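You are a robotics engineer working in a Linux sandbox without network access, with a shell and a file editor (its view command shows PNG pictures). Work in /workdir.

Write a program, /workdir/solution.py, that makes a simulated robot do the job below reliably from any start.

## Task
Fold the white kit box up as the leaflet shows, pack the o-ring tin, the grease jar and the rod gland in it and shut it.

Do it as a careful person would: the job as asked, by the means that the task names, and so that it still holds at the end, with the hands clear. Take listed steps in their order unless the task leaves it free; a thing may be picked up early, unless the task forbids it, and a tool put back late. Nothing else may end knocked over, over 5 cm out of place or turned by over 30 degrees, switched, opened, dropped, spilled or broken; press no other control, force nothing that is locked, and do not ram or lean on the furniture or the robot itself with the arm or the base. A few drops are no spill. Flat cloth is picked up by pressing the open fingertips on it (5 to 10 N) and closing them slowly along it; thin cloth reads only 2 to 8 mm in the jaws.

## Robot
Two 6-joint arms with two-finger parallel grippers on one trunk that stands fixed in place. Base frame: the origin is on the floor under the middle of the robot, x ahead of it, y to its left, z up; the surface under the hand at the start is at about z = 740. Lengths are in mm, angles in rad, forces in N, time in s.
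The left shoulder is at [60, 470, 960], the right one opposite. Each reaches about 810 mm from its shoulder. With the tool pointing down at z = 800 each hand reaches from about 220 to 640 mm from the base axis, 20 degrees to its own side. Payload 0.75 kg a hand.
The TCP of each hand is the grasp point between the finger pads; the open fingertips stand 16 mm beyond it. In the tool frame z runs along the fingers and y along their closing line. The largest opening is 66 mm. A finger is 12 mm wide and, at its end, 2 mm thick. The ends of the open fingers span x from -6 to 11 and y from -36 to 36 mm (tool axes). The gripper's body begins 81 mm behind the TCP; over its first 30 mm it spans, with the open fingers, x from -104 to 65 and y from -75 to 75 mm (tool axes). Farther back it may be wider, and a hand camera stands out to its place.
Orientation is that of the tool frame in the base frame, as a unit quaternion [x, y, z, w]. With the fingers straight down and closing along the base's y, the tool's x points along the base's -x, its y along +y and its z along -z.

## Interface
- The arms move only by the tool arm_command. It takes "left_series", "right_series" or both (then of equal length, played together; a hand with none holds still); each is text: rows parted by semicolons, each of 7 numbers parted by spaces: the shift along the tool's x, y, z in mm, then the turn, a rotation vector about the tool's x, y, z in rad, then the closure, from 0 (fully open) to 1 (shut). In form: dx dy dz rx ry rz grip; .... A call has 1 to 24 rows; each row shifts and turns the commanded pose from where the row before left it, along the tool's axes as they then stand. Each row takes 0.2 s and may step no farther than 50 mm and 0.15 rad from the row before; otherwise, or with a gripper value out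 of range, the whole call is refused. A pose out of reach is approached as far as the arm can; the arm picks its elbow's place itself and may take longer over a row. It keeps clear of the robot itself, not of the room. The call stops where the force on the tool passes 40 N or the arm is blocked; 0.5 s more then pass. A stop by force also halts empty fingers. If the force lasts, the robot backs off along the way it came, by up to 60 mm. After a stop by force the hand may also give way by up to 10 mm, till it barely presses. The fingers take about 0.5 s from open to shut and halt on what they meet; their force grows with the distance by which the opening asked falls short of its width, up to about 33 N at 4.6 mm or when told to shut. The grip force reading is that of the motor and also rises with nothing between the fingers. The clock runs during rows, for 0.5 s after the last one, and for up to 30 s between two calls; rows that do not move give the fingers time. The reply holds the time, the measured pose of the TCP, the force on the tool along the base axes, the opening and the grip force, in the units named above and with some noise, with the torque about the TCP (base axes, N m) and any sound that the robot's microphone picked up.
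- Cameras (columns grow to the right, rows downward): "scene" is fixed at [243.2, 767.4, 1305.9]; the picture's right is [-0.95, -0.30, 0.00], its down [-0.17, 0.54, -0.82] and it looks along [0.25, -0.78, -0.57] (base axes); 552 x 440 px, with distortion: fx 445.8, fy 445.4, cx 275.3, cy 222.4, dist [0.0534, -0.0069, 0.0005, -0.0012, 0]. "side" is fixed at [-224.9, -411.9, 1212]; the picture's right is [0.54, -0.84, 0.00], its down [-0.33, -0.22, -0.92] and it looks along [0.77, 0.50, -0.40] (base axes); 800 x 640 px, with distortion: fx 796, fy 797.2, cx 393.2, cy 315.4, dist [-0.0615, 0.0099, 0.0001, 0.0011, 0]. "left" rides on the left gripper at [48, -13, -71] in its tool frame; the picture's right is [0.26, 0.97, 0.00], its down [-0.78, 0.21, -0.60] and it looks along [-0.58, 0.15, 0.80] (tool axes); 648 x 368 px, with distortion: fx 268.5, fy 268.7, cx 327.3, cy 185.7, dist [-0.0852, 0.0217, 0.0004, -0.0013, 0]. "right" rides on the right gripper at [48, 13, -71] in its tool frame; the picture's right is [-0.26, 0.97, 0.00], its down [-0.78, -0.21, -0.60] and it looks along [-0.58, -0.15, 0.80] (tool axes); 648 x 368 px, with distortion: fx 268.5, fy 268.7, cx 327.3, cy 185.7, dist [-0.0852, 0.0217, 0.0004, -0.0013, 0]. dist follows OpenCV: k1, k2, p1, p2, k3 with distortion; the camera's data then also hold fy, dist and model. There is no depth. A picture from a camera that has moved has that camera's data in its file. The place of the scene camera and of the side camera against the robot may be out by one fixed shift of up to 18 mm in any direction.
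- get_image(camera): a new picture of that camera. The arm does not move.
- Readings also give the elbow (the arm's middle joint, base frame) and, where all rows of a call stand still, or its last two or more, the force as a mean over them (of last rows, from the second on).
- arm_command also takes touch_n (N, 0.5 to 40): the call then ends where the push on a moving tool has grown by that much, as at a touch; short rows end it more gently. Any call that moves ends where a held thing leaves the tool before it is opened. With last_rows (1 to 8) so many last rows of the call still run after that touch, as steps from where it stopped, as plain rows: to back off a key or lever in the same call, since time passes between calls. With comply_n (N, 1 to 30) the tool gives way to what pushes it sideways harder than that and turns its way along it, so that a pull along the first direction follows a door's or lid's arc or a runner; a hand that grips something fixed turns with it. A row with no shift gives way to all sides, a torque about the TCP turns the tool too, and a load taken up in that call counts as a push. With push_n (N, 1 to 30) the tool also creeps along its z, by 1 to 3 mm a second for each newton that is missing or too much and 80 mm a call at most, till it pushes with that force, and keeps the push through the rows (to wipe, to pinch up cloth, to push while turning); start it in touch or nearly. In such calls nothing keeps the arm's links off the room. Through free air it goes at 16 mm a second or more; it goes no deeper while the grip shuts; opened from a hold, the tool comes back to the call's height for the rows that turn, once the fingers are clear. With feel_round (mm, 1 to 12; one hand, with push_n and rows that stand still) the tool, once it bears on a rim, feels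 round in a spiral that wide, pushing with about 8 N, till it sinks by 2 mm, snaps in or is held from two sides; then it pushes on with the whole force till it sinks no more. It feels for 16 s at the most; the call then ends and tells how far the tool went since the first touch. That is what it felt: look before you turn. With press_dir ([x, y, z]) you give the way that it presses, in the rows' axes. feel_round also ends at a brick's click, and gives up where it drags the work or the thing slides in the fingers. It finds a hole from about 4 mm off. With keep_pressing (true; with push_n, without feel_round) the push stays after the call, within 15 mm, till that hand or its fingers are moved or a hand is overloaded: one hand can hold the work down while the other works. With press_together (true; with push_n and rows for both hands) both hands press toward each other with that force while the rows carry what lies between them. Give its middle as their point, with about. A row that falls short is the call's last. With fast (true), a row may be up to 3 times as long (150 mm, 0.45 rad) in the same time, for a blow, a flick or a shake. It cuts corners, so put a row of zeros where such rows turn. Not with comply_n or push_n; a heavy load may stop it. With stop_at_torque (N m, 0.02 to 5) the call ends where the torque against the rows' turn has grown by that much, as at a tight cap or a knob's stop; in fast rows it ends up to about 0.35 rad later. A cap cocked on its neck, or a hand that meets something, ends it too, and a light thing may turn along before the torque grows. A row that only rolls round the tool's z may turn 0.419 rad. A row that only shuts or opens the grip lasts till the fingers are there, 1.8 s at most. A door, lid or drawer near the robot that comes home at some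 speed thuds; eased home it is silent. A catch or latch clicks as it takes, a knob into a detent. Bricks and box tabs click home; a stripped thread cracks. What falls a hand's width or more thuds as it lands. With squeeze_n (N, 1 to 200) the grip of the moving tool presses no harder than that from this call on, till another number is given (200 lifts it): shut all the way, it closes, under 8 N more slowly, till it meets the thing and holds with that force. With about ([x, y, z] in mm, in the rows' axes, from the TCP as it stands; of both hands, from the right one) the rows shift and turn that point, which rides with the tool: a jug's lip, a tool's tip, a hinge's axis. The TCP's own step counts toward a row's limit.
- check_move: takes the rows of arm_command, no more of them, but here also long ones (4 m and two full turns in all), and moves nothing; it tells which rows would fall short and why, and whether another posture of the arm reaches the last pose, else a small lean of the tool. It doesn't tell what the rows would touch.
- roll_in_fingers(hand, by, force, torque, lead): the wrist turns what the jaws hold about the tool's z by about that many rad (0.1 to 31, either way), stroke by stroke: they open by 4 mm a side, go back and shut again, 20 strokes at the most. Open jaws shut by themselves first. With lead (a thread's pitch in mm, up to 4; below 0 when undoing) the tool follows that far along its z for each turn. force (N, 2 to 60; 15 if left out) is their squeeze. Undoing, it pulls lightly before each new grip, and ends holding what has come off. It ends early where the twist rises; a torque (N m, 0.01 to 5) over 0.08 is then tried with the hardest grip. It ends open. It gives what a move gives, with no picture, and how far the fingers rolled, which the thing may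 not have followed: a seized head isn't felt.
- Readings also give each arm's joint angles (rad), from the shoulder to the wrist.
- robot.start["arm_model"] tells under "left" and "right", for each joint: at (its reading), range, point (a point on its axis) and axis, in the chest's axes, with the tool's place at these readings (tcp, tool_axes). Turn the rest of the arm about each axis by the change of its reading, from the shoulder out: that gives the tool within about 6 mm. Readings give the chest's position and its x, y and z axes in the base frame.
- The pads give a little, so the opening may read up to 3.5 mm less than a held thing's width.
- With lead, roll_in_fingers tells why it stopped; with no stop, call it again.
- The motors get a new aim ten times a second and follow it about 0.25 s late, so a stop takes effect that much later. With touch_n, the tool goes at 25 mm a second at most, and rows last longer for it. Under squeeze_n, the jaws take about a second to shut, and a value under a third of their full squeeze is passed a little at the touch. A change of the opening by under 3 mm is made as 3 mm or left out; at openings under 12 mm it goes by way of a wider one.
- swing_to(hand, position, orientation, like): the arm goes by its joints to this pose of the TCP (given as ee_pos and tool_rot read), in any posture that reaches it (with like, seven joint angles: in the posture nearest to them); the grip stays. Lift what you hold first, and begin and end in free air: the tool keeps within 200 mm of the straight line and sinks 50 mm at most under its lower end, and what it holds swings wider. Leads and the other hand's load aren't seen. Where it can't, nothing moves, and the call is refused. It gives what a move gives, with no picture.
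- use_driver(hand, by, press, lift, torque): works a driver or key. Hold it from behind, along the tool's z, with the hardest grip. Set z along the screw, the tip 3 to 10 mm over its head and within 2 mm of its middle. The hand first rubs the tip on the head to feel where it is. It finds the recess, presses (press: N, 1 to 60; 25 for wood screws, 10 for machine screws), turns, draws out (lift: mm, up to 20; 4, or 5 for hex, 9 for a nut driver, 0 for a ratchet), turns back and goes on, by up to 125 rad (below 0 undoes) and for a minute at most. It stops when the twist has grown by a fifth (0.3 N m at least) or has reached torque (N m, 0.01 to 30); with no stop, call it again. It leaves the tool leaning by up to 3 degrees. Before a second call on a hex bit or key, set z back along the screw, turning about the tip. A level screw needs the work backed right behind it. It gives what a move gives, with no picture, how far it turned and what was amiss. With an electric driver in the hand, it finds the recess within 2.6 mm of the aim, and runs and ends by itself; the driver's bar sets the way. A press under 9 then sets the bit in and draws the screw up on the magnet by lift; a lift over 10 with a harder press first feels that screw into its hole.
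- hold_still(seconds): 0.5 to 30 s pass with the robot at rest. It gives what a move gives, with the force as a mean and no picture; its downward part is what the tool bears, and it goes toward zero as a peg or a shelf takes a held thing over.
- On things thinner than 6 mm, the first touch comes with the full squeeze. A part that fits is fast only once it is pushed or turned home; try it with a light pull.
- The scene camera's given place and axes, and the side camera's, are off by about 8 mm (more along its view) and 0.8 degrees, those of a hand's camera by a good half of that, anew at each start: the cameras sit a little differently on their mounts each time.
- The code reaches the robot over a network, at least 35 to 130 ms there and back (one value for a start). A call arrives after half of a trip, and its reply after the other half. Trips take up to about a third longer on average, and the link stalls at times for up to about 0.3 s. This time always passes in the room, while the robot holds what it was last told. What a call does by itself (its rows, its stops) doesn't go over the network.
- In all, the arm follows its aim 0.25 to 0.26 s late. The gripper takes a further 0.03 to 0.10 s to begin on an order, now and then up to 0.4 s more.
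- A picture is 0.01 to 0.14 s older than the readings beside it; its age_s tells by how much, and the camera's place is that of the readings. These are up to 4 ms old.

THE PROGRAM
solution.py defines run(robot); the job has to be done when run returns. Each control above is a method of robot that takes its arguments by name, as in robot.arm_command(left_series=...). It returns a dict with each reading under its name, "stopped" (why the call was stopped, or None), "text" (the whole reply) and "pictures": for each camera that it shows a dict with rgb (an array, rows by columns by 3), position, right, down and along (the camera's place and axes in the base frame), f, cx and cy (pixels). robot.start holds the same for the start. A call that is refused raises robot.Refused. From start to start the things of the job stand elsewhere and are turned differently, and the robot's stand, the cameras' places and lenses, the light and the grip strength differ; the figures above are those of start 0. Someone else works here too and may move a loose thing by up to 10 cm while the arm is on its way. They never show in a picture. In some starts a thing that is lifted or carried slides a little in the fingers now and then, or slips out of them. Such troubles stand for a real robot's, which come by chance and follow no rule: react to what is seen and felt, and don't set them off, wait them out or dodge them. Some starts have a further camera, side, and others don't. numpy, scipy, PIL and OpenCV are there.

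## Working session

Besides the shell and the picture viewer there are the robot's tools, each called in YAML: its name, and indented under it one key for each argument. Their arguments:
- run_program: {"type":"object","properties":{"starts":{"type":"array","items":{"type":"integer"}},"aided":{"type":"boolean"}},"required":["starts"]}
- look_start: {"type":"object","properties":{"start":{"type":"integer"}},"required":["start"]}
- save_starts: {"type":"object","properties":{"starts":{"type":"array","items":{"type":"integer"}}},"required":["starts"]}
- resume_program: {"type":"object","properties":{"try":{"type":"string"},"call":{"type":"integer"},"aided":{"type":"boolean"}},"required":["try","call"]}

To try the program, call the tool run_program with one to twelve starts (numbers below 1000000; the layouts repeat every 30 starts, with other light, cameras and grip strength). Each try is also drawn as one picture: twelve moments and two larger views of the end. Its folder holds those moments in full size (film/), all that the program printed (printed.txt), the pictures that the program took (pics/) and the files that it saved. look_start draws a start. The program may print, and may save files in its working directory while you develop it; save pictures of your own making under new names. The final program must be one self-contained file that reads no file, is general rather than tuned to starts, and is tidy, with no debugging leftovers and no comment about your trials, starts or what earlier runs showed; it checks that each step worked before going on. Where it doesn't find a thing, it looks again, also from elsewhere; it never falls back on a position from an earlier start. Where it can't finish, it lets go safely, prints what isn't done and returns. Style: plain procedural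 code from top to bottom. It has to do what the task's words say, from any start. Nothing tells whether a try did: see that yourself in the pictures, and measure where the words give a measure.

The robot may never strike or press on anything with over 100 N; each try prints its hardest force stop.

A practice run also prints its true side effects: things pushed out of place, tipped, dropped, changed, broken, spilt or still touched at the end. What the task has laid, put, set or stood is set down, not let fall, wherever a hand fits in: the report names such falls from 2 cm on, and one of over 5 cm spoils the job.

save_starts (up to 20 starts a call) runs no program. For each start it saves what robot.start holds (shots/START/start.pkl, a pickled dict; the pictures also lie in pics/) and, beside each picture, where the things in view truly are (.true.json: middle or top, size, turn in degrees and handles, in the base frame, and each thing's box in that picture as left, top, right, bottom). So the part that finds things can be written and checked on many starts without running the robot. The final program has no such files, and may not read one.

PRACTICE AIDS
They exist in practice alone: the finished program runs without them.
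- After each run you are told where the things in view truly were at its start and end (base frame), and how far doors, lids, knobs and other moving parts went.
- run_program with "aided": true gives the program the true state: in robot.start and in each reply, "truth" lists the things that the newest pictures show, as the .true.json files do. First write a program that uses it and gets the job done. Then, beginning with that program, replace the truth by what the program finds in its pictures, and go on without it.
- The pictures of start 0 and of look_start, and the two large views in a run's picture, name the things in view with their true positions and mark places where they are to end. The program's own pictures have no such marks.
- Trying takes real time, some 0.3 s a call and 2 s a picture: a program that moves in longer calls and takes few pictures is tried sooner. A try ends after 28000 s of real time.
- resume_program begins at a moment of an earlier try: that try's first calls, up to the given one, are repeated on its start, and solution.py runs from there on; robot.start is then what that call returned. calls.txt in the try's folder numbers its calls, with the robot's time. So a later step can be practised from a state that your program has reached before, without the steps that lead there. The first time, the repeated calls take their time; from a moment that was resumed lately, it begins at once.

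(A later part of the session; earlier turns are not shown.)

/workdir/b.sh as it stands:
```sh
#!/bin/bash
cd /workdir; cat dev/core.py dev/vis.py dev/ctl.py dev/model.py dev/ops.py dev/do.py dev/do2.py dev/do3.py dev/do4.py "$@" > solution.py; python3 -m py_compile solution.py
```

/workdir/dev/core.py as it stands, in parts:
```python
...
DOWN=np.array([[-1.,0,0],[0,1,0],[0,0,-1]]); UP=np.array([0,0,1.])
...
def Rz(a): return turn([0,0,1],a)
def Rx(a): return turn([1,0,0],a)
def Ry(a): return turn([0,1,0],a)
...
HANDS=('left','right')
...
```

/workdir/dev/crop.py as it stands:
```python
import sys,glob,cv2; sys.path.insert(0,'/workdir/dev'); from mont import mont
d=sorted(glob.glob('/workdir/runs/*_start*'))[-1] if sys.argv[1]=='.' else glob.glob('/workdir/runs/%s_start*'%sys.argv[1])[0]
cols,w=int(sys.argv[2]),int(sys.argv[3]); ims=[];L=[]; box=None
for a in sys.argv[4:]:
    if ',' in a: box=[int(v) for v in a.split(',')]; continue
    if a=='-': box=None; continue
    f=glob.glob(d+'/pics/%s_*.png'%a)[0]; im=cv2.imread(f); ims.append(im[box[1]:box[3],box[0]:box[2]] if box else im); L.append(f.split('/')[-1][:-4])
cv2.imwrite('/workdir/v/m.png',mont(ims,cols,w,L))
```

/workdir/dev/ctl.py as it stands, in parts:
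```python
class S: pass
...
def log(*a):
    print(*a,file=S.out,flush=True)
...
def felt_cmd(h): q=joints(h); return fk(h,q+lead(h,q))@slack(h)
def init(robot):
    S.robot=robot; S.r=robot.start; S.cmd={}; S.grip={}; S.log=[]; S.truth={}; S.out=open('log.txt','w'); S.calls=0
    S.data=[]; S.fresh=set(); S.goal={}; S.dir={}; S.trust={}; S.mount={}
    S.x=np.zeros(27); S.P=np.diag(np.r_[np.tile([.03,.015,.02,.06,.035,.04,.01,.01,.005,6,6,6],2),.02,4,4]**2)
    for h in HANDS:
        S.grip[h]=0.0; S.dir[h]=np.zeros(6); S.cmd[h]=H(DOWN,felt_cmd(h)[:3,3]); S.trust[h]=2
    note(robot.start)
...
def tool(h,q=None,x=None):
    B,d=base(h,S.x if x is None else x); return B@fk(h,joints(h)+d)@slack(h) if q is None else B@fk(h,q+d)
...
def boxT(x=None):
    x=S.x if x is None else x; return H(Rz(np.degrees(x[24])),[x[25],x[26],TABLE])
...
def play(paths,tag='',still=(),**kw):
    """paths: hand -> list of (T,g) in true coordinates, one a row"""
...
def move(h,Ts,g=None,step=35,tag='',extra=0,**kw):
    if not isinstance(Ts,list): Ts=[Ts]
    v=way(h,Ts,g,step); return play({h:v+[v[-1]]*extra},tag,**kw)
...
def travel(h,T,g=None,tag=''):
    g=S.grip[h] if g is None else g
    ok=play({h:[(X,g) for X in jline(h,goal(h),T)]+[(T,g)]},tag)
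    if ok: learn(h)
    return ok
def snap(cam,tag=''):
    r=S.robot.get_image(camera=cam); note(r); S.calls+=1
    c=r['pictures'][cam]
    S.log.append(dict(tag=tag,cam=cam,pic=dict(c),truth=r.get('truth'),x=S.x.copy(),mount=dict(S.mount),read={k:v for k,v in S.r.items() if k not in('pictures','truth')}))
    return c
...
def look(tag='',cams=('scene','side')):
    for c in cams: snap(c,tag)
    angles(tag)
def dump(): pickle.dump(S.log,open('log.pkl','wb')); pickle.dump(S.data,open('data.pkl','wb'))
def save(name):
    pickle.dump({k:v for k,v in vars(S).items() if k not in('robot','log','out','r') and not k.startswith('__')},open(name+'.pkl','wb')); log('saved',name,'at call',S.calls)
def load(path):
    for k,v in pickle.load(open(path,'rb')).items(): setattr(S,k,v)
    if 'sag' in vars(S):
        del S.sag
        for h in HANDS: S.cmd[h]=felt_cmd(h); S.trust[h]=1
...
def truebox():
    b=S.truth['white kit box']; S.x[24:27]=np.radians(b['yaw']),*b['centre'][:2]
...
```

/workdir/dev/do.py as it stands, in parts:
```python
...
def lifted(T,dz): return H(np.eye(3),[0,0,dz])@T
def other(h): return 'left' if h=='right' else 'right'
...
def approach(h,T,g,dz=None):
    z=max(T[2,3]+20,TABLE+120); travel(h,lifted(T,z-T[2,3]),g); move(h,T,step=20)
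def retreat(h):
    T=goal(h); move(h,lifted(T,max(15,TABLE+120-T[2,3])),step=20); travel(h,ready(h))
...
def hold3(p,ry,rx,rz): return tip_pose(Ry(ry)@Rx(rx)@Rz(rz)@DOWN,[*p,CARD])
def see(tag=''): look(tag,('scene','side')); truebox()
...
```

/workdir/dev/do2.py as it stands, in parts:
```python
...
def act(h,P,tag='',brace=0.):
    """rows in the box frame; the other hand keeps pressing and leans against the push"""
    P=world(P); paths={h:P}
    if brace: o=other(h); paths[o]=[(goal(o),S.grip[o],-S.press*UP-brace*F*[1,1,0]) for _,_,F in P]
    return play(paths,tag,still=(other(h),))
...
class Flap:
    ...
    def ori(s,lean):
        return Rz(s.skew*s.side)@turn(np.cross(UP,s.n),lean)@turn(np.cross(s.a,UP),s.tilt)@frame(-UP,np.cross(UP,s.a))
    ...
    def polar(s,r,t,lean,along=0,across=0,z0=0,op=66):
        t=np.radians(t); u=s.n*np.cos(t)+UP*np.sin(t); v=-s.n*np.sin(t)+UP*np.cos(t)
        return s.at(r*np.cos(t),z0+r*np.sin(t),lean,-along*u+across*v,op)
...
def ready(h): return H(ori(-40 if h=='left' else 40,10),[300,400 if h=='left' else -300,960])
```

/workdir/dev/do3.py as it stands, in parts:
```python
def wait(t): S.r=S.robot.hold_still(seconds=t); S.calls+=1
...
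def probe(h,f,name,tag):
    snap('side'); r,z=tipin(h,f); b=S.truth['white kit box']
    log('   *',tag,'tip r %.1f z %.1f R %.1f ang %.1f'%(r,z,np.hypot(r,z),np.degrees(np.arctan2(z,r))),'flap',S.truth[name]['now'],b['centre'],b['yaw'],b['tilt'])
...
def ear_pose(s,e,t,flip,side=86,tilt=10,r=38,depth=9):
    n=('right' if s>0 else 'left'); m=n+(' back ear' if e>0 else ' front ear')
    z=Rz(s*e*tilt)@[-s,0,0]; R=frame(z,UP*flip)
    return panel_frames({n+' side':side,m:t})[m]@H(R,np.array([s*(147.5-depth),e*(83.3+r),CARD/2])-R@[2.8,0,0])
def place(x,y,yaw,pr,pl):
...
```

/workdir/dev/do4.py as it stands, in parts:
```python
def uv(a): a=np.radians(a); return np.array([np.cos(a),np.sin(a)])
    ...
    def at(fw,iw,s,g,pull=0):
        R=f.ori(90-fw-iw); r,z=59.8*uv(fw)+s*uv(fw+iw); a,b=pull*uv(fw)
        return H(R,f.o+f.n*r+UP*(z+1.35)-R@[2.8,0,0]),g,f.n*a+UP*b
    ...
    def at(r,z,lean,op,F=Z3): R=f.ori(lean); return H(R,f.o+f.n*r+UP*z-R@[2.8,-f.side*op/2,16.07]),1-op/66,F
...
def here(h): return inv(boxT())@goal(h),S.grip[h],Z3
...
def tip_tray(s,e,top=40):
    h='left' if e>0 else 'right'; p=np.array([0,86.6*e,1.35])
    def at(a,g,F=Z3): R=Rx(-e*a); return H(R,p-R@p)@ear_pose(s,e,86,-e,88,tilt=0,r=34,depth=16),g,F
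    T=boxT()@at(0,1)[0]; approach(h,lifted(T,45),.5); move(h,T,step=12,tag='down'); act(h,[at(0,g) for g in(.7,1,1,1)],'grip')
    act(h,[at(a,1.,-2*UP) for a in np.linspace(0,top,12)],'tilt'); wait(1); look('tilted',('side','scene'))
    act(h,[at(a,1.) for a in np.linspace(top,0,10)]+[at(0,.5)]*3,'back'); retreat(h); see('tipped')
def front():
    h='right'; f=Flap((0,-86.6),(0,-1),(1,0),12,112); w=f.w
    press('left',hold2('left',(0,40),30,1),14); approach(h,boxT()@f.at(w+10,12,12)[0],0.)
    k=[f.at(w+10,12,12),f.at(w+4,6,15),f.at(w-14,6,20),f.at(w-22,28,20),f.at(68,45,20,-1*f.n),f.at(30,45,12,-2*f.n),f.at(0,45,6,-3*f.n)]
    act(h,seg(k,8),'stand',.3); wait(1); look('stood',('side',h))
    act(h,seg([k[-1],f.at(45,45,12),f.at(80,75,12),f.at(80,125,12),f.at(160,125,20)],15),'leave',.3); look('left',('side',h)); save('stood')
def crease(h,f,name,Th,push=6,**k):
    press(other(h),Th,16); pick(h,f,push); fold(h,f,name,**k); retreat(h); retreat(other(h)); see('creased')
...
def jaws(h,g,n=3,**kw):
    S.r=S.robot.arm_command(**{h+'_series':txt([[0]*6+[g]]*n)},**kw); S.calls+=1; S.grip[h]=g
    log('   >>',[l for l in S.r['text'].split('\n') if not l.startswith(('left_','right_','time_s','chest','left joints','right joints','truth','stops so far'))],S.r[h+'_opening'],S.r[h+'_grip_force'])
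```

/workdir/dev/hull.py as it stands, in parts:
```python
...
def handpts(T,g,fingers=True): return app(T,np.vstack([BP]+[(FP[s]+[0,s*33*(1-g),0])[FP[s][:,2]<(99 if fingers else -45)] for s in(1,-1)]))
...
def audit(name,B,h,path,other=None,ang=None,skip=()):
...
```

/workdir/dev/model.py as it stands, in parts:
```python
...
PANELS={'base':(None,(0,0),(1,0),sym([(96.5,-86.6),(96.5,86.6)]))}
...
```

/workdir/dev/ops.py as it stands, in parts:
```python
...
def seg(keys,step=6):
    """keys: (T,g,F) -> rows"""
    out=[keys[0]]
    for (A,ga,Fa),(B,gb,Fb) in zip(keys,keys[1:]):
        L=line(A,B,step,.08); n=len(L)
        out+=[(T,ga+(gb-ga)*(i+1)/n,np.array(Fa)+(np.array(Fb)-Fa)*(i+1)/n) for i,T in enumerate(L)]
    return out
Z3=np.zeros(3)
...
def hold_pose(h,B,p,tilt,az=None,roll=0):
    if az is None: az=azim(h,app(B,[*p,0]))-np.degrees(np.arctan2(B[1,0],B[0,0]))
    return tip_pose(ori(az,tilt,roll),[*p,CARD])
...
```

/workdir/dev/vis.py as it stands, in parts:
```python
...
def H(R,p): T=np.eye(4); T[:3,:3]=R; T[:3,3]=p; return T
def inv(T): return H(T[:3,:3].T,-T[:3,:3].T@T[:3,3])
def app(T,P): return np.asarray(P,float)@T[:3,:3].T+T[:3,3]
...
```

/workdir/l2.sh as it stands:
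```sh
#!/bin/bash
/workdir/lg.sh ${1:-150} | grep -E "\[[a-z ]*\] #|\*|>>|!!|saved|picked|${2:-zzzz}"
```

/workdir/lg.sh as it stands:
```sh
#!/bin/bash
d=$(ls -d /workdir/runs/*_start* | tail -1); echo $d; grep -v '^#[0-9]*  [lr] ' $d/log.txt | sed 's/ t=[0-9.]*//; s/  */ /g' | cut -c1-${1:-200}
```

```bash
cd /workdir; ./l2.sh 170 ' r box'
```

```text
 >> ['stopped in row 1 (right hand): the held thing left the tool; the commanded pose is now the measured one']
 [] #243 [341.0, 30.0, 741.0] 5.0 0 rs=88 rbe=80 ls=88 lfe=90 lbe=79 fw=90 wt=47 iw=122
 >> [] 8.3 27.2
 [shut] #246 [340.0, 34.0, 744.0] 6.0 1 rs=88 rbe=80 ls=88 lfe=90 lbe=79 fw=90 wt=58 iw=121 bw=-2
 [shut] #248 [339.0, 33.0, 743.0] 6.0 1 rs=88 rbe=80 ls=88 lfe=90 lbe=79 fw=90 wt=59 iw=121 bw=-2
 >> [] 26.5 1.2
 [open] #251 [340.0, 25.0, 742.0] 6.0 0 rs=88 rbe=80 ls=88 lfe=90 lbe=79 fw=89 wt=46 iw=112
 >> [] 8.3 26.2
 [shut] #254 [340.0, 33.0, 744.0] 6.0 1 rs=88 rbe=80 ls=88 lfe=90 lbe=79 fw=90 wt=58 iw=121 bw=-2
 >> [] 26.5 0.5
 [open] #257 [340.0, 25.0, 741.0] 6.0 0 rs=88 rbe=80 ls=88 lfe=90 lbe=79 fw=89 wt=46 iw=112
saved x at call 257
 [] #261 [311.0, -224.0, 922.0] 9.0 27 rs=89 rbe=80 ls=89 lbe=79 fw=90 wt=46 iw=122 bw=-6 l=-4 llw=-2
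 [] #263 [311.0, -224.0, 922.0] 9.0 27 rs=89 rbe=80 ls=89 lbe=79 fw=90 wt=46 iw=122 bw=-6 l=-4 llw=-2
```

```bash
cd /workdir; cat >> dev/do4.py <<'E'
def flank(x,y,z,tilt=66):
    R=Rx(-tilt)@DOWN; s=-np.sign(R[2,1])
    return H(R,np.array([x,y,z])-R@[2.8,7*s,4])
def clamp_pose(x,z,y=-83.2,tilt=0): R=Ry(-tilt)@DOWN; return H(R,np.array([x,y,z])-R@[2.8,0,16.07])
E
cat > dev/aud3.py <<'E'
for f in('core','vis','ctl','model','hull','ops','do','do2','do3','do4'): exec(open(f'dev/{f}.py').read())
A={'right side':88,'left side':88,'front wall':90,'wall top':60,'inner wall':120,'right front ear':90,'left front ear':90,'right back ear':80,'left back ear':80}
for cy in(30,-30):
  N=H(np.eye(3),[345,cy,740])
  for xr,xl,t in((-5,-50,12),(-5,45,12),(30,-40,0),(45,-35,0),(-30,40,12),(-40,35,12)):
    for flip in(0,1):
        Tl=flank(xl,-83,56)
        if flip: Tl=Tl@H(np.eye(3),[2.8,0,0])@H(Rz(180),[0,0,0])@H(np.eye(3),[-2.8,0,0])
        audit('%d %d %d f%d'%(cy,xr,xl,flip),N,'left',[(Tl,1.)],(clamp_pose(xr,10,tilt=t),.85),A,('front wall','wall top','inner wall','left front ear','right front ear'))
E
python3 dev/aud3.py
```

```text
30 -5 -50 f0       l d 421 q2  43 q5  41.. 41 q4  127 q6  -61.. -61 | plate  52 leaf 207 table  28 hand   0 box  16
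30 -5 -50 f1       l d 418 q2  43 q5  41.. 41 q4  128 q6  117.. 117 | plate   4 leaf 245 table  28 hand   0 box  12
30 -5 45 f0        l d 481 q2  50 q5  41.. 41 q4  107 q6  -44.. -44 | plate 147 leaf 125 table  28 hand   0 box  17
30 -5 45 f1        l d 477 q2  50 q5  41.. 41 q4  108 q6  134.. 134 | plate  99 leaf 163 table  28 hand   1 box  18
30 30 -40 f0       l d 427 q2  44 q5  41.. 41 q4  125 q6  -59.. -59 | plate  62 leaf 198 table  28 hand   0 box  16
30 30 -40 f1       l d 423 q2  43 q5  41.. 41 q4  126 q6  119.. 119 | plate  14 leaf 236 table  28 hand   0 box  22
30 45 -35 f0       l d 429 q2  44 q5  41.. 41 q4  124 q6  -59.. -59 | plate  67 leaf 194 table  28 hand   1 box  16
30 45 -35 f1       l d 426 q2  44 q5  41.. 41 q4  125 q6  119.. 119 | plate  19 leaf 232 table  28 hand   1 box  24
30 -30 40 f0       l d 477 q2  50 q5  41.. 41 q4  108 q6  -45.. -45 | plate 142 leaf 130 table  28 hand   1 box  22
30 -30 40 f1       l d 474 q2  49 q5  41.. 41 q4  109 q6  133.. 133 | plate  94 leaf 167 table  28 hand   1 box  18
30 -40 35 f0       l d 474 q2  49 q5  41.. 41 q4  109 q6  -46.. -46 | plate 137 leaf 134 table  28 hand   1 box  26
30 -40 35 f1       l d 470 q2  49 q5  41.. 41 q4  110 q6  132.. 132 | plate  89 leaf 172 table  28 hand   1 box  18
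-30 -5 -50 f0      l d 471 q2  49 q5  34.. 34 q4  124 q6  -53.. -53 | plate  52 leaf 207 table  28 hand   0 box  16
-30 -5 -50 f1      l d 468 q2  49 q5  34.. 34 q4  125 q6  125.. 125 | plate   4 leaf 245 table  28 hand   0 box  12
-30 -5 45 f0       l d 525 q2  57 q5  36.. 36 q4  101 q6  -32.. -32 | plate 147 leaf 125 table  28 hand   0 box  17
-30 -5 45 f1       l d 521 q2  56 q5  36.. 36 q4  102 q6  145.. 145 | plate  99 leaf 163 table  28 hand   1 box  18
-30 30 -40 f0      l d 476 q2  50 q5  34.. 34 q4  121 q6  -51.. -51 | plate  62 leaf 198 table  28 hand   0 box  16
-30 30 -40 f1      l d 473 q2  49 q5  34.. 34 q4  123 q6  127.. 127 | plate  14 leaf 236 table  28 hand   0 box  22
-30 45 -35 f0      l d 478 q2  50 q5  34.. 34 q4  120 q6  -50.. -50 | plate  67 leaf 194 table  28 hand   1 box  16
-30 45 -35 f1      l d 475 q2  50 q5  34.. 34 q4  122 q6  128.. 128 | plate  19 leaf 232 table  28 hand   1 box  24
-30 -30 40 f0      l d 522 q2  56 q5  36.. 36 q4  102 q6  -33.. -33 | plate 142 leaf 130 table  28 hand   1 box  22
-30 -30 40 f1      l d 518 q2  56 q5  36.. 36 q4  103 q6  144.. 144 | plate  94 leaf 167 table  28 hand   1 box  18
-30 -40 35 f0      l d 519 q2  56 q5  36.. 36 q4  103 q6  -35.. -35 | plate 137 leaf 134 table  28 hand   1 box  26
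-30 -40 35 f1      l d 515 q2  55 q5  36.. 36 q4  105 q6  143.. 143 | plate  89 leaf 172 table  28 hand   1 box  18
```

```bash
cd /workdir; cat > dev/aud3.py <<'E'
for f in('core','vis','ctl','model','hull','ops','do','do2','do3','do4'): exec(open(f'dev/{f}.py').read())
def gap(Ta,ga,Tb,gb):
    P,Q=handpts(Ta,ga),handpts(Tb,gb); d,i=cKDTree(P).query(Q); j=d.argmin(); return round(d[j]),app(inv(Ta),P[i[j]]),app(inv(Tb),Q[j])
FL=H(np.eye(3),[2.8,0,0])@H(Rz(180),[0,0,0])@H(np.eye(3),[-2.8,0,0])
if __name__=='__main__':
  for xr,xl,t in((-5,60,12),(-30,40,12),(-40,45,12),(-40,45,25),(-20,50,30)):
    for flip in(0,1):
      for yaw in(0,30):
        Tl=flank(xl,-83,56)
        if flip: Tl=Tl@FL
        p=np.array([xl,-83,0]); Tl=H(Rz(-yaw),p-Rz(-yaw)@p)@Tl
        print(xr,xl,t,flip,yaw,*gap(clamp_pose(xr,10,tilt=t),.85,Tl,1.))
E
python3 dev/aud3.py
```

```text
-5 60 12 0 0 1 [-21.3  62.5 -81. ] [ 65.  -16.5 -75.8]
-5 60 12 0 30 15 [-108.    25.  -119.6] [  2.7 -75.  -81. ]
-5 60 12 1 0 2 [-18.7  75.  -92. ] [-64.6  20.5 -92. ]
-5 60 12 1 30 15 [-108.    25.  -119.6] [  2.7  75.  -81. ]
-30 40 12 0 0 1 [-32.   54.5 -82. ] [ 59.7 -22.  -69.7]
-30 40 12 0 30 18 [-108.    25.  -119.6] [  6.4 -75.  -81. ]
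-30 40 12 1 0 1 [-32.  75. -92.] [-55.  25. -92.]
-30 40 12 1 30 18 [-108.    25.  -119.6] [  0.  75. -81.]
-40 45 12 0 0 9 [-32.   68.2 -81.5] [ 65.  -16.5 -82.3]
-40 45 12 0 30 25 [-108.   25. -115.] [ 19.2 -75.  -81. ]
-40 45 12 1 0 2 [-18.7  75.  -92. ] [-83.9  20.5 -92. ]
-40 45 12 1 30 25 [-108.   25. -115.] [-12.8  75.  -81. ]
-40 45 25 0 0 20 [-108.    25.  -101.2] [ 32. -75. -81.]
-40 45 25 0 30 41 [-108.   25.  -92.] [ 32. -75. -81.]
-40 45 25 1 0 2 [-24.  75. -92.] [-103.2   20.5  -92. ]
-40 45 25 1 30 40 [-108.   25.  -92.] [-32.  75. -81.]
-20 50 30 0 0 20 [-108.    25.   -96.6] [ 32. -75. -81.]
-20 50 30 0 30 38 [-108.   25.  -92.] [ 32. -75. -81.]
-20 50 30 1 0 3 [-32.  75. -92.] [-88.7  20.5 -92. ]
-20 50 30 1 30 37 [-108.   25.  -92.] [-32.  75. -81.]
```

```bash
cd /workdir; cat > dev/e17.py <<'E'
def run(robot):
    init(robot)
    try:
        load('/workdir/runs/029_start26/x.pkl'); h='right'; truebox(); S.cmd[h]=felt_cmd(h)
        T=inv(boxT())@tool(h); log(T[:3,3]); T[1,3]=-80; T[2,3]=25
        act(h,[(T,.6,Z3)]*3); see(); T=inv(boxT())@tool(h); log(T[:3,3]); T[1,3]=-83; T[2,3]=25
        act(h,[(T,.6,Z3)]*2); jaws(h,1-10/66); see('held')
        p=np.array([62,-83,0]); at=lambda z,F=0:(H(Rz(-32),p-Rz(-32)@p)@flank(62,-82,z),1.,-F*UP)
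        approach('left',boxT()@at(72)[0],1.)
        for P in([at(z) for z in(68,64,61,59)],[at(57,3),at(56,6),at(55.6,8)],[at(55.6,f) for f in(11,14)],[at(55.6,f) for f in(17,20)]):
            act('left',P+[P[-1]]*2,'press'); look('pressed',('side',))
        jaws(h,1.); look('shut',('side',)); jaws(h,.7); look('open',('side',)); act('left',[at(z) for z in(58,62,70,80)]); look('up',('side',))
        if S.truth['wall top']['now']>80: retreat('left'); retreat(h); see(); look('',HANDS); save('front')
    finally: dump()
E
./b.sh dev/e17.py
```

```text
(no output)
```

resume_program:
  try: "029_start26"
  call: 257
  aided: true

```text
start 26: the program ran to its end; ended at 512 s after 23 calls; force stops 0; side effects: kit box front is still touched; kit box inner is still touched; picture: runs/030_start26/film.png
truly, at the start (base frame, mm): white kit box middle [388.0, 42.0, 741.0], turned -6.0 degrees; o-ring tin middle [306.0, -241.0, 751.0], turned -98.0 degrees; white kit box inside top [388.0, 44.0, 743.0], turned -6.0 degrees; grease jar middle [536.0, -163.0, 752.0], turned 99.0 degrees; rod gland middle [406.0, -210.0, 751.0], turned -26.0 degrees; white kit box left side middle [265.0, 54.0, 741.0], turned to 0.0 degrees (shut 90.0, open 0.0); white kit box back wall middle [399.0, 155.0, 741.0], turned to -0.0 degrees (shut 90.0, open 0.0); white kit box front wall middle [377.0, -70.0, 741.0], turned to -0.0 degrees (shut 90.0, open 0.0); white kit box left back ear middle [276.0, 166.0, 741.0], turned to 0.0 degrees (shut 90.0, open 0.0); white kit box left front ear middle [255.0, -58.0, 741.0], turned to -0.0 degrees (shut 90.0, open 0.0); white kit box wall top middle [374.0, -100.0, 741.0], turned to -0.0 degrees (shut 90.0,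 open 0.0); white kit box right side middle [511.0, 30.0, 741.0], turned to 0.0 degrees (shut 90.0, open 0.0); white kit box inner wall middle [371.0, -129.0, 741.0], turned to -0.0 degrees (shut 90.0, open 0.0); white kit box right back ear middle [521.0, 142.0, 741.0], turned to 0.0 degrees (shut 90.0, open 0.0); white kit box right front ear middle [499.0, -82.0, 741.0], turned to -0.0 degrees (shut 90.0, open 0.0); white kit box lid middle [410.0, 263.0, 741.0], turned to 0.0 degrees (shut 90.0, open 0.0)
truly, at the end (base frame, mm): white kit box middle [338.0, 9.0, 741.0], turned 7.0 degrees; o-ring tin middle [306.0, -241.0, 751.0], turned -98.0 degrees; white kit box inside top [338.0, 11.0, 743.0], turned 7.0 degrees; grease jar middle [540.0, -165.0, 752.0], turned 96.0 degrees; rod gland middle [406.0, -210.0, 751.0], turned -26.0 degrees; white kit box front wall middle [348.0, -77.0, 768.0], turned to 89.2 degrees (shut 90.0, open 0.0); white kit box inner wall middle [347.0, -66.0, 772.0], turned to 107.3 degrees (shut 90.0, open 0.0); white kit box wall top middle [348.0, -74.0, 796.0], turned to 60.6 degrees (shut 90.0, open 0.0); white kit box left front ear middle [281.0, -82.0, 769.0], turned to 89.5 degrees (shut 90.0, open 0.0); white kit box right side middle [434.0, 21.0, 768.0], turned to 89.9 degrees (shut 90.0, open 0.0); white kit box left side middle [241.0, -3.0, 768.0], turned to 88.1 degrees (shut 90.0, open 0.0); white kit box right back ear middle [394.0, 105.0, 768.0], turned to 79.3 degrees (shut 90.0, open 0.0); white kit box left back ear middle [259.0, 89.0, 769.0], turned to 78.8 degrees (shut 90.0, open 0.0); white kit box back wall middle [324.0, 122.0, 741.0], turned to 0.0 degrees (shut 90.0, open 0.0); white kit box lid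 middle [311.0, 229.0, 741.0], turned to -0.0 degrees (shut 90.0, open 0.0); white kit box right lid wing middle [422.0, 246.0, 742.0], turned to 0.2 degrees (shut 90.0, open 0.0)
truly, parts that move: white kit box left side turns from 90 (shut) to 0 (open) degrees: 0 at the start, 0 to 88.4 on the way, 88.1 at the end; white kit box back wall turns from 90 (shut) to 0 (open) degrees: -0 at the start, -1.7 to 0.2 on the way, 0 at the end; white kit box front wall turns from 90 (shut) to 0 (open) degrees: -0 at the start, -0 to 90.5 on the way, 89.2 at the end; white kit box left back ear turns from 90 (shut) to 0 (open) degrees: 0 at the start, 0 to 79.3 on the way, 78.8 at the end; white kit box left front ear turns from 90 (shut) to 0 (open) degrees: -0 at the start, -0 to 90 on the way, 89.5 at the end; white kit box wall top turns from 90 (shut) to 0 (open) degrees: -0 at the start, -0 to 69.9 on the way, 60.6 at the end; white kit box right side turns from 90 (shut) to 0 (open) degrees: 0 at the start, 0 to 89.9 on the way, 89.9 at the end; white kit box inner wall turns from 90 (shut) to 0 (open) degrees: -0 at the start, -0 to 122.4 on the way, 107.3 at the end
```

```bash
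cd /workdir; ./l2.sh 170 'press l'
```

```text
 [] #260 [341.0, 18.0, 742.0] 6.0 0 rs=88 rbe=80 ls=88 lfe=90 lbe=79 fw=89 wt=46 iw=112
 >> ['stopped in row 2 (right hand): the held thing left the tool; the commanded pose is now the measured one'] 11.7 4.6
 [held] #264 [341.0, 14.0, 742.0] 6.0 0 rs=88 rfe=90 rbe=80 ls=88 lfe=90 lbe=79 fw=90 wt=56 iw=122
#267 press l box [ 68.4 -84.3 69. ] err [ 3.1 -1.3 2. ] F [-10.0, 9.1, 7.3] op 0.0 d 569
 [pressed] #268 [340.0, 14.0, 741.0] 6.0 0 rs=89 rfe=90 rbe=79 ls=88 lfe=90 lbe=79 fw=90 wt=59 iw=120
!! far left [414.6 -61.7 803.6] 570.3723449469192 [ 39.7 66.9 50.2 75.2 67. -20.2]
#269 press l box [ 68.8 -84.4 67.3] err [ 3.5 -1.4 3.7] F [-14.4, 15.1, 19.1] op 0.0 d 570
 [pressed] #270 [340.0, 14.0, 742.0] 6.0 0 rs=89 rfe=90 rbe=79 ls=88 lfe=90 lbe=79 fw=90 wt=60 iw=120
!! far left [414.6 -61.7 803.6] 570.3723449469192 [ 39.7 66.9 50.2 75.2 67. -20.2]
#271 press l box [ 68.8 -84.4 67.1] err [ 3.5 -1.4 3.5] F [16.9, -10.9, 20.4] op 0.0 d 570
 [pressed] #272 [340.0, 14.0, 742.0] 6.0 0 rs=89 rfe=90 rbe=79 ls=88 lfe=90 lbe=79 fw=90 wt=60 iw=119
!! far left [414.6 -61.7 803.6] 570.3723449469192 [ 39.7 66.9 50.2 75.2 67. -20.2]
#273 press l box [ 69. -84. 66.7] err [ 3.6 -1.1 3. ] F [24.4, -18.0, 25.6] op 0.0 d 570
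 [pressed] #274 [340.0, 14.0, 742.0] 6.0 0 rs=90 rfe=90 rbe=79 ls=88 lfe=90 lbe=79 fw=90 wt=62 iw=118
 >> [] 8.3 20.8
 [shut] #276 [339.0, 14.0, 742.0] 6.0 0 rs=90 rfe=90 rbe=79 ls=88 lfe=90 lbe=79 fw=90 wt=62 iw=117
 >> [] 19.2 0.1
 [open] #278 [339.0, 14.0, 741.0] 6.0 0 rs=90 rfe=90 rbe=79 ls=88 lfe=90 lbe=79 fw=90 wt=70 iw=105
!! far left [414.6 -61.7 806. ] 570.0838169801292 [ 39.7 66.6 50.4 75.2 67. -20. ]
 [up] #280 [338.0, 9.0, 741.0] 7.0 0 rs=90 rfe=90 rbe=79 ls=88 lfe=90 lbe=79 fw=89 wt=61 iw=107
```

```bash
cd /workdir; cat > dev/e17.py <<'E'
def fine(tag):
    snap('side'); snap('left'); log('   *',tag,[(''.join(w[0] for w in n.split()),S.truth[n]['now']) for n in('right side','left side','right front ear','left front ear','front wall','wall top','inner wall')],S.truth['white kit box']['centre'],S.r['right_opening'],S.r['right_grip_force'])
def run(robot):
    init(robot)
    try:
        load('/workdir/runs/029_start26/x.pkl'); h='right'; truebox(); S.cmd[h]=felt_cmd(h)
        T=inv(boxT())@tool(h); T[1,3]=-63; T[2,3]=25
        act(h,seg([here(h),(T,.6,Z3)],3)+[(T,.6,Z3)]*2); see(); log(inv(boxT())@tool(h))
        p=np.array([62,-83,0]); at=lambda z,F=0:(H(Rz(-25),p-Rz(-25)@p)@flank(62,-82,z),1.,-F*UP)
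        approach('left',boxT()@at(72)[0],1.); fine('over')
        for P in([at(z) for z in(68,64,61,59)]+[at(57,3),at(56,6),at(55.6,8)],[at(55.6,f) for f in(11,14,17,20)]):
            act('left',P+[P[-1]]*2,'press'); fine('pressed')
        for op in(20,16,13,10,6,0):
            T[1,3]=-88+max(op,9)/2; act(h,[(T,1-op/66,Z3)]*4,'close'); fine(op)
        wait(5); fine('wait')
        jaws(h,.7); fine('open'); act('left',[at(z) for z in(58,62,70,80)]); fine('up')
        if S.truth['wall top']['now']>80: retreat('left'); retreat(h); see(); look('',HANDS); save('front')
    finally: dump()
E
./b.sh dev/e17.py
```

```text
(no output)
```

resume_program:
  try: "029_start26"
  call: 257
  aided: true

```text
start 26: the program ran to its end; ended at 524 s after 40 calls; force stops 2, the hardest at 49 N; side effects: kit box front is still touched; kit box inner is still touched; picture: runs/031_start26/film.png
truly, at the start (base frame, mm): white kit box middle [388.0, 42.0, 741.0], turned -6.0 degrees; o-ring tin middle [306.0, -241.0, 751.0], turned -98.0 degrees; white kit box inside top [388.0, 44.0, 743.0], turned -6.0 degrees; grease jar middle [536.0, -163.0, 752.0], turned 99.0 degrees; rod gland middle [406.0, -210.0, 751.0], turned -26.0 degrees; white kit box left side middle [265.0, 54.0, 741.0], turned to 0.0 degrees (shut 90.0, open 0.0); white kit box back wall middle [399.0, 155.0, 741.0], turned to -0.0 degrees (shut 90.0, open 0.0); white kit box front wall middle [377.0, -70.0, 741.0], turned to -0.0 degrees (shut 90.0, open 0.0); white kit box left back ear middle [276.0, 166.0, 741.0], turned to 0.0 degrees (shut 90.0, open 0.0); white kit box left front ear middle [255.0, -58.0, 741.0], turned to -0.0 degrees (shut 90.0, open 0.0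); white kit box wall top middle [374.0, -100.0, 741.0], turned to -0.0 degrees (shut 90.0, open 0.0); white kit box right side middle [511.0, 30.0, 741.0], turned to 0.0 degrees (shut 90.0, open 0.0); white kit box inner wall middle [371.0, -129.0, 741.0], turned to -0.0 degrees (shut 90.0, open 0.0); white kit box right back ear middle [521.0, 142.0, 741.0], turned to 0.0 degrees (shut 90.0, open 0.0); white kit box right front ear middle [499.0, -82.0, 741.0], turned to -0.0 degrees (shut 90.0, open 0.0); white kit box lid middle [410.0, 263.0, 741.0], turned to 0.0 degrees (shut 90.0, open 0.0)
truly, at the end (base frame, mm): white kit box middle [342.0, 29.0, 741.0], turned 6.0 degrees; o-ring tin middle [306.0, -241.0, 751.0], turned -98.0 degrees; white kit box inside top [342.0, 31.0, 743.0], turned 6.0 degrees; grease jar middle [540.0, -165.0, 752.0], turned 96.0 degrees; rod gland middle [406.0, -210.0, 751.0], turned -26.0 degrees; white kit box inner wall middle [350.0, -46.0, 773.0], turned to 116.1 degrees (shut 90.0, open 0.0); white kit box front wall middle [352.0, -57.0, 768.0], turned to 89.7 degrees (shut 90.0, open 0.0); white kit box wall top middle [351.0, -55.0, 797.0], turned to 50.7 degrees (shut 90.0, open 0.0); white kit box right side middle [439.0, 40.0, 768.0], turned to 87.7 degrees (shut 90.0, open 0.0); white kit box left side middle [245.0, 18.0, 768.0], turned to 87.8 degrees (shut 90.0, open 0.0); white kit box left back ear middle [264.0, 110.0, 769.0], turned to 78.9 degrees (shut 90.0, open 0.0); white kit box right back ear middle [401.0, 124.0, 769.0], turned to 79.5 degrees (shut 90.0, open 0.0); white kit box back wall middle [330.0, 142.0, 742.0], turned to 0.0 degrees (shut 90.0, open 0.0); white kit box lid middle [318.0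, 249.0, 742.0], turned to -0.0 degrees (shut 90.0, open 0.0); white kit box right lid wing middle [430.0, 265.0, 742.0], turned to 1.0 degrees (shut 90.0, open 0.0); white kit box left lid wing middle [206.0, 240.0, 742.0], turned to 0.1 degrees (shut 90.0, open 0.0)
truly, parts that move: white kit box left side turns from 90 (shut) to 0 (open) degrees: 0 at the start, 0 to 88.1 on the way, 87.8 at the end; white kit box back wall turns from 90 (shut) to 0 (open) degrees: -0 at the start, -0 to 0.8 on the way, 0 at the end; white kit box front wall turns from 90 (shut) to 0 (open) degrees: -0 at the start, -0 to 90.5 on the way, 89.7 at the end; white kit box left back ear turns from 90 (shut) to 0 (open) degrees: 0 at the start, 0 to 79.1 on the way, 78.9 at the end; white kit box left front ear turns from 90 (shut) to 0 (open) degrees: -0 at the start, -0 to 90 on the way, 89.6 at the end; white kit box wall top turns from 90 (shut) to 0 (open) degrees: -0 at the start, -0 to 59.4 on the way, 50.7 at the end; white kit box right side turns from 90 (shut) to 0 (open) degrees: 0 at the start, 0 to 88.3 on the way, 87.7 at the end; white kit box inner wall turns from 90 (shut) to 0 (open) degrees: -0 at the start, -0 to 121.6 on the way, 116.1 at the end
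```

```bash
cd /workdir; ./l2.sh 190 'press l|close r' | sed "s/[(),']//g"; ls runs/031_start26/pics/*left.png | xargs -n1 basename | tr '\n' ' '
```

```text
 [] #260 [339.0 35.0 742.0] 6.0 0 rs=88 rbe=80 ls=88 lfe=90 lbe=79 fw=89 wt=46 iw=112
 * over [rs 88.0 ls 88.1 rfe 89.8 lfe 89.5 fw 89.2 wt 44.2 iw 114.5] [342.0 35.0 742.0] 26.0 2.2
 >> [stopped in row 9 left hand: the force on the tool passed its limit at 40 N the readings are from after the stop; the commanded pose is now the measured one]
#265 press l box [ 73. -87.8 95.1] err [0. 0. 0.] F [5.5 -4.4 0.2] op 0.0 d 535
 * pressed [rs 86.9 ls 87.9 rfe 89.8 lfe 89.6 fw 89.5 wt 44.1 iw 114.4] [343.0 35.0 743.0] 26.3 2.9
 >> [stopped in row 5 left hand: the force on the tool passed its limit at 49 N the readings are from after the stop; the commanded pose is now the measured one]
#268 press l box [ 72.5 -87.9 94.1] err [0. 0. 0.] F [5.5 -4.0 1.3] op 0.0 d 534
 * pressed [rs 86.9 ls 87.9 rfe 89.8 lfe 89.6 fw 89.6 wt 44.1 iw 115.1] [343.0 35.0 743.0] 26.0 2.1
#271 close r box [ -2.3 -80.3 21.1] err [ 1.9 -2.3 -3.9] F [10.5 18.5 -6.9] op 20.5 d 487
 * 20 [rs 87.3 ls 87.6 rfe 89.8 lfe 89.6 fw 90.0 wt 47.4 iw 119.3] [344.0 33.0 741.0] 20.5 1.1
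#274 close r box [ -2.1 -82.7 26.3] err [ 2.1 -2.7 1.3] F [9.1 16.7 -9.1] op 14.8 d 486
 * 16 [rs 87.5 ls 87.6 rfe 89.8 lfe 89.9 fw 90.4 wt 50.9 iw 121.3] [344.0 33.0 746.0] 14.8 3.9
 >> [stopped in row 2 right hand: the held thing left the tool; the commanded pose is now the measured one]
#277 close r box [ -2. -84.6 27.2] err [0. 0. 0.] F [0.5 1.1 0.1] op 12.0 d 485
 * 13 [rs 87.7 ls 87.7 rfe 89.8 lfe 89.9 fw 90.4 wt 55.0 iw 120.8] [344.0 32.0 746.0] 12.0 3.6
 >> [stopped in row 4 right hand: the held thing left the tool; the commanded pose is now the measured one]
#280 close r box [ -3.1 -82.5 25.8] err [0. 0. 0.] F [1.4 1.4 -0.1] op 9.1 d 483
 * 10 [rs 87.8 ls 87.8 rfe 89.8 lfe 89.8 fw 90.2 wt 56.2 iw 119.1] [343.0 34.0 744.0] 9.1 10.1
#283 close r box [ -3.1 -83.3 26. ] err [1.1 0.2 1. ] F [7.5 11.8 -4.4] op 8.3 d 483
 * 6 [rs 87.9 ls 87.9 rfe 90.0 lfe 90.0 fw 90.5 wt 58.8 iw 120.6] [343.0 35.0 744.0] 8.3 21.2
#286 close r box [ -3.4 -83.6 26. ] err [ 0.8 -0.1 1. ] F [7.1 9.8 -4.6] op 8.3 d 483
 * 0 [rs 87.9 ls 87.9 rfe 90.0 lfe 90.0 fw 90.5 wt 59.1 iw 120.4] [342.0 34.0 744.0] 8.3 21.1
 * wait [rs 87.9 ls 87.9 rfe 90.0 lfe 90.0 fw 90.5 wt 59.4 iw 120.1] [342.0 34.0 744.0] 8.3 20.8
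 >> [] 19.8 0.9
 * open [rs 87.7 ls 87.8 rfe 89.6 lfe 89.6 fw 89.7 wt 50.8 iw 116.1] [342.0 29.0 741.0] 19.8 0.9
 * up [rs 87.7 ls 87.8 rfe 89.6 lfe 89.6 fw 89.7 wt 50.7 iw 116.1] [342.0 29.0 741.0] 19.8 2.0
312_left.png 315_left.png 318_left.png 321_left.png 324_left.png 327_left.png 330_left.png 333_left.png 336_left.png 340_left.png 343_left.png 346_left.png 
```

```bash
cd /workdir; python3 dev/crop.py . 2 648 312 324 340 346
```

```text
(no output)
```

View /workdir/v/m.png

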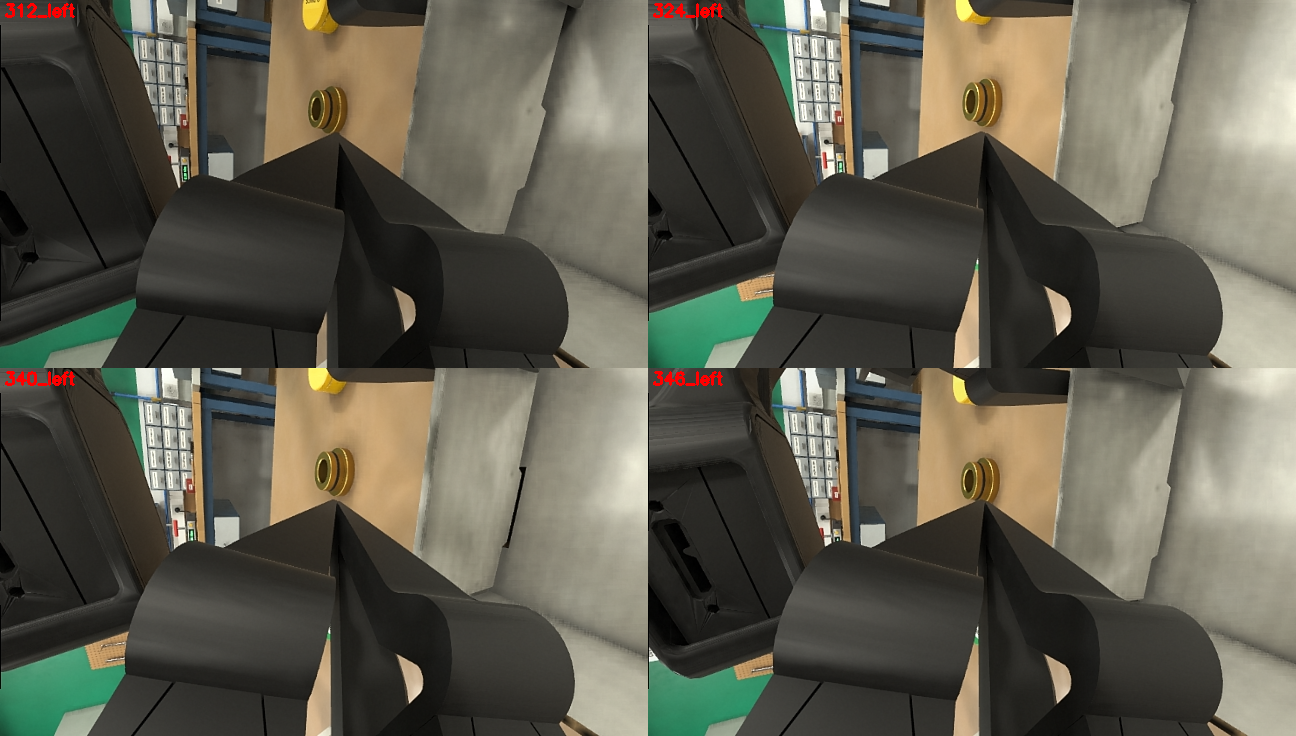

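```bash
cd /workdir; cat >> dev/do4.py <<'E'
def angles(tag=''):
    b=S.truth['white kit box']
    log('   [%s] #%d'%(tag,S.calls),b['centre'],b['yaw'],b['tilt'],' '.join(('%s=%.1f' if 'side' in n else '%s=%.0f')%(''.join(w[0] for w in n.split()),S.truth[n]['now']) for n in PANELS if n in S.fresh and abs(S.truth[n].get('now',0))>1.5)); S.fresh=set()
def tipof(h): return app(tool(h),[2.8,0,16])
def press(h,Tb,f=20):
    T=boxT()@Tb; approach(h,lifted(T,10),1.); S.press=f
    play({h:[(lifted(T,z),1.,Z3) for z in(6,3,0)]+[(T,1.,-f*k*UP) for k in(.2,.5,1,1)]},'press'); S.anchor=tipof(h)
def follow(h):
    p=tipof(h); S.x[25:27]+=(p-S.anchor)[:2]; S.anchor=p
def fold(h,f,name,end=132,force=4,op=30,over=0):
    w=f.w; r=w*.76; o=other(h); follow(o)
    k=[f.at(w+10,12,12),f.at(w+6,2.5,12),f.at(w*.88,2.5,12),f.at(w*.75,w*.3,12,-2*f.n),f.at(w*.4,w*.5,12,-3*f.n,(op+66)/2)]
    k+=[f.polar(r,t,12+max(0,t-90)*.2,0,force*t/end,2.7,op) for t in np.linspace(90,end,4)]
    act(h,seg(k),'fold',.5)
    if over:
        follow(o); P=[]
        for u in np.linspace(0,1,7): T,g,F=f.polar(r,end+(150-end)*u,21,0,0,2.7,op); P.append((T,g,-(force+u*over)*UP))
        act(h,P,'overfold',.5); k.append(P[-1])
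    wait(4); probe(h,f,name,'held'); angles()
    act(h,seg([k[-1],f.at(-w*.4,w*.65,18,Z3,op),f.at(0,w*.8,15,Z3,op),f.at(18,w*.8,10,Z3,op+10),f.at(18,w+25,5,Z3,op+10)],12),'leave',.3)
def ear(s,e,end=157,t0=-20,side=89):
    h='left' if e>0 else 'right'; o=other(h); press(o,hold_pose(o,boxT(),(0,-170 if e>0 else 200),10),12)
    at=lambda t,g:(ear_pose(s,e,t,-e,side,tilt=0,r=45,depth=4),g,Z3); T=boxT()@at(t0,.5)[0]
    approach(h,lifted(T,40),.2); move(h,T,step=12,tag='down'); act(h,[at(t0,g) for g in(.7,1,1,1)],'grip')
    act(h,[at(t,1.) for t in np.linspace(t0,end,22)],'turn'); wait(4); look('held',('side',))
    act(h,[at(t,1.) for t in np.linspace(end,90,9)],'back'); act(h,[at(90,.6)]*3,'open'); retreat(h); retreat(o); see('ear')
def break_top(fw0=47):
    h='right'; f=Flap((0,-86.6),(0,-1),(1,0),12,112,0)
    def at(fw,wt,s,g,pull=0):
        R=f.ori(90-fw-wt); r,z=52.9*uv(fw)+s*uv(fw+wt); a,b=pull*uv(fw)
        return H(R,f.o+f.n*r+UP*(z+1.35)-R@[2.8,0,0]),g,f.n*a+UP*b
    act(h,seg([here(h),at(fw0,0,97,.3),at(fw0,0,37,.3)],15)+[at(fw0,0,37,g) for g in(.6,1,1,1)],'grip'); look('gripped',('side',))
    act(h,[at(fw0+(70-fw0)*t,0,37,1.,-12*t) for t in(.25,.5,.75,1)]+[at(70,42*t,37,1.,-12) for t in np.linspace(0,1,8)],'bend',.3); look('bent',('side',))
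    act(h,[at(70-45*t,42+55*t,37,1.,-12+9*t) for t in np.linspace(0,1,9)],'bend',.3); wait(3); look('held',('side',))
    act(h,[at(25+(43-25)*t,97-47*t,37,1.) for t in np.linspace(0,1,6)]+[at(43,50,37,.4)]*3+seg([at(43,50,37,.4),at(43,50,97,.4)],15),'let go'); look('broken',('side','scene'))
def roll():
    h='right'; f=Flap((0,-86.6),(0,-1),(1,0),12,112,0)
    def at(r,z,lean,op,F=Z3): R=f.ori(lean); return H(R,f.o+f.n*r+UP*z-R@[2.8,-f.side*op/2,16.07]),1-op/66,F
    act(h,seg([here(h),at(70,115,20,66),at(70,78,20,66)],20),'to'); follow('left')
    k=[at(70,78,20,66),at(20,78,20,66,-1*f.n),at(-15,72,20,66,-2*f.n-UP),at(-38,60,22,64,-1*f.n-2*UP)]
    act(h,seg(k,6),'over',.3); look('over',('side',))
    k=[k[-1],at(-43,50,20,57,-3*UP),at(-41,36,12,49,-4*UP)]
    act(h,seg(k,3),'down',.3); look('down',('side',h)); save('down')
    k=[k[-1],at(-33,24,5,38,-4*UP),at(-22,16,0,25,-3*UP)]
    act(h,seg(k,3)+[k[-1]]*2,'down'); look('low',('side',h)); retreat('left'); save('low')
    jaws(h,1.); look('shut',('side',h)); jaws(h,.55); look('open',('side',))
E
cat > dev/e18.py <<'E'
def run(robot):
    init(robot)
    try:
        load('/workdir/runs/008_start26/cal.pkl'); travel('left',ready('left')); travel('right',ready('right')); see()
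        place(435,40,0,(0,-120),(0,200))
        crease('right',Flap((-96.5,-20),(-1,0),(0,1),20,53),'left side',hold3((35,10),-10,-36,115),8,over=12); save('near')
        place(345,30,0,(0,-120),(0,200)); save('placed')
        crease('left',Flap((96.5,40),(1,0),(0,-1),38,53),'right side',hold3((-35,10),-11,34,17),8,over=10); save('sides')
        for s,e in((-1,1),(1,1),(1,-1),(-1,-1)): ear(s,e)
        save('ears'); tip_tray(-1,-1); save('tipped'); front(); break_top(); save('broken'); roll()
    finally: dump()
E
./b.sh dev/e18.py
```

```text
(no output)
```

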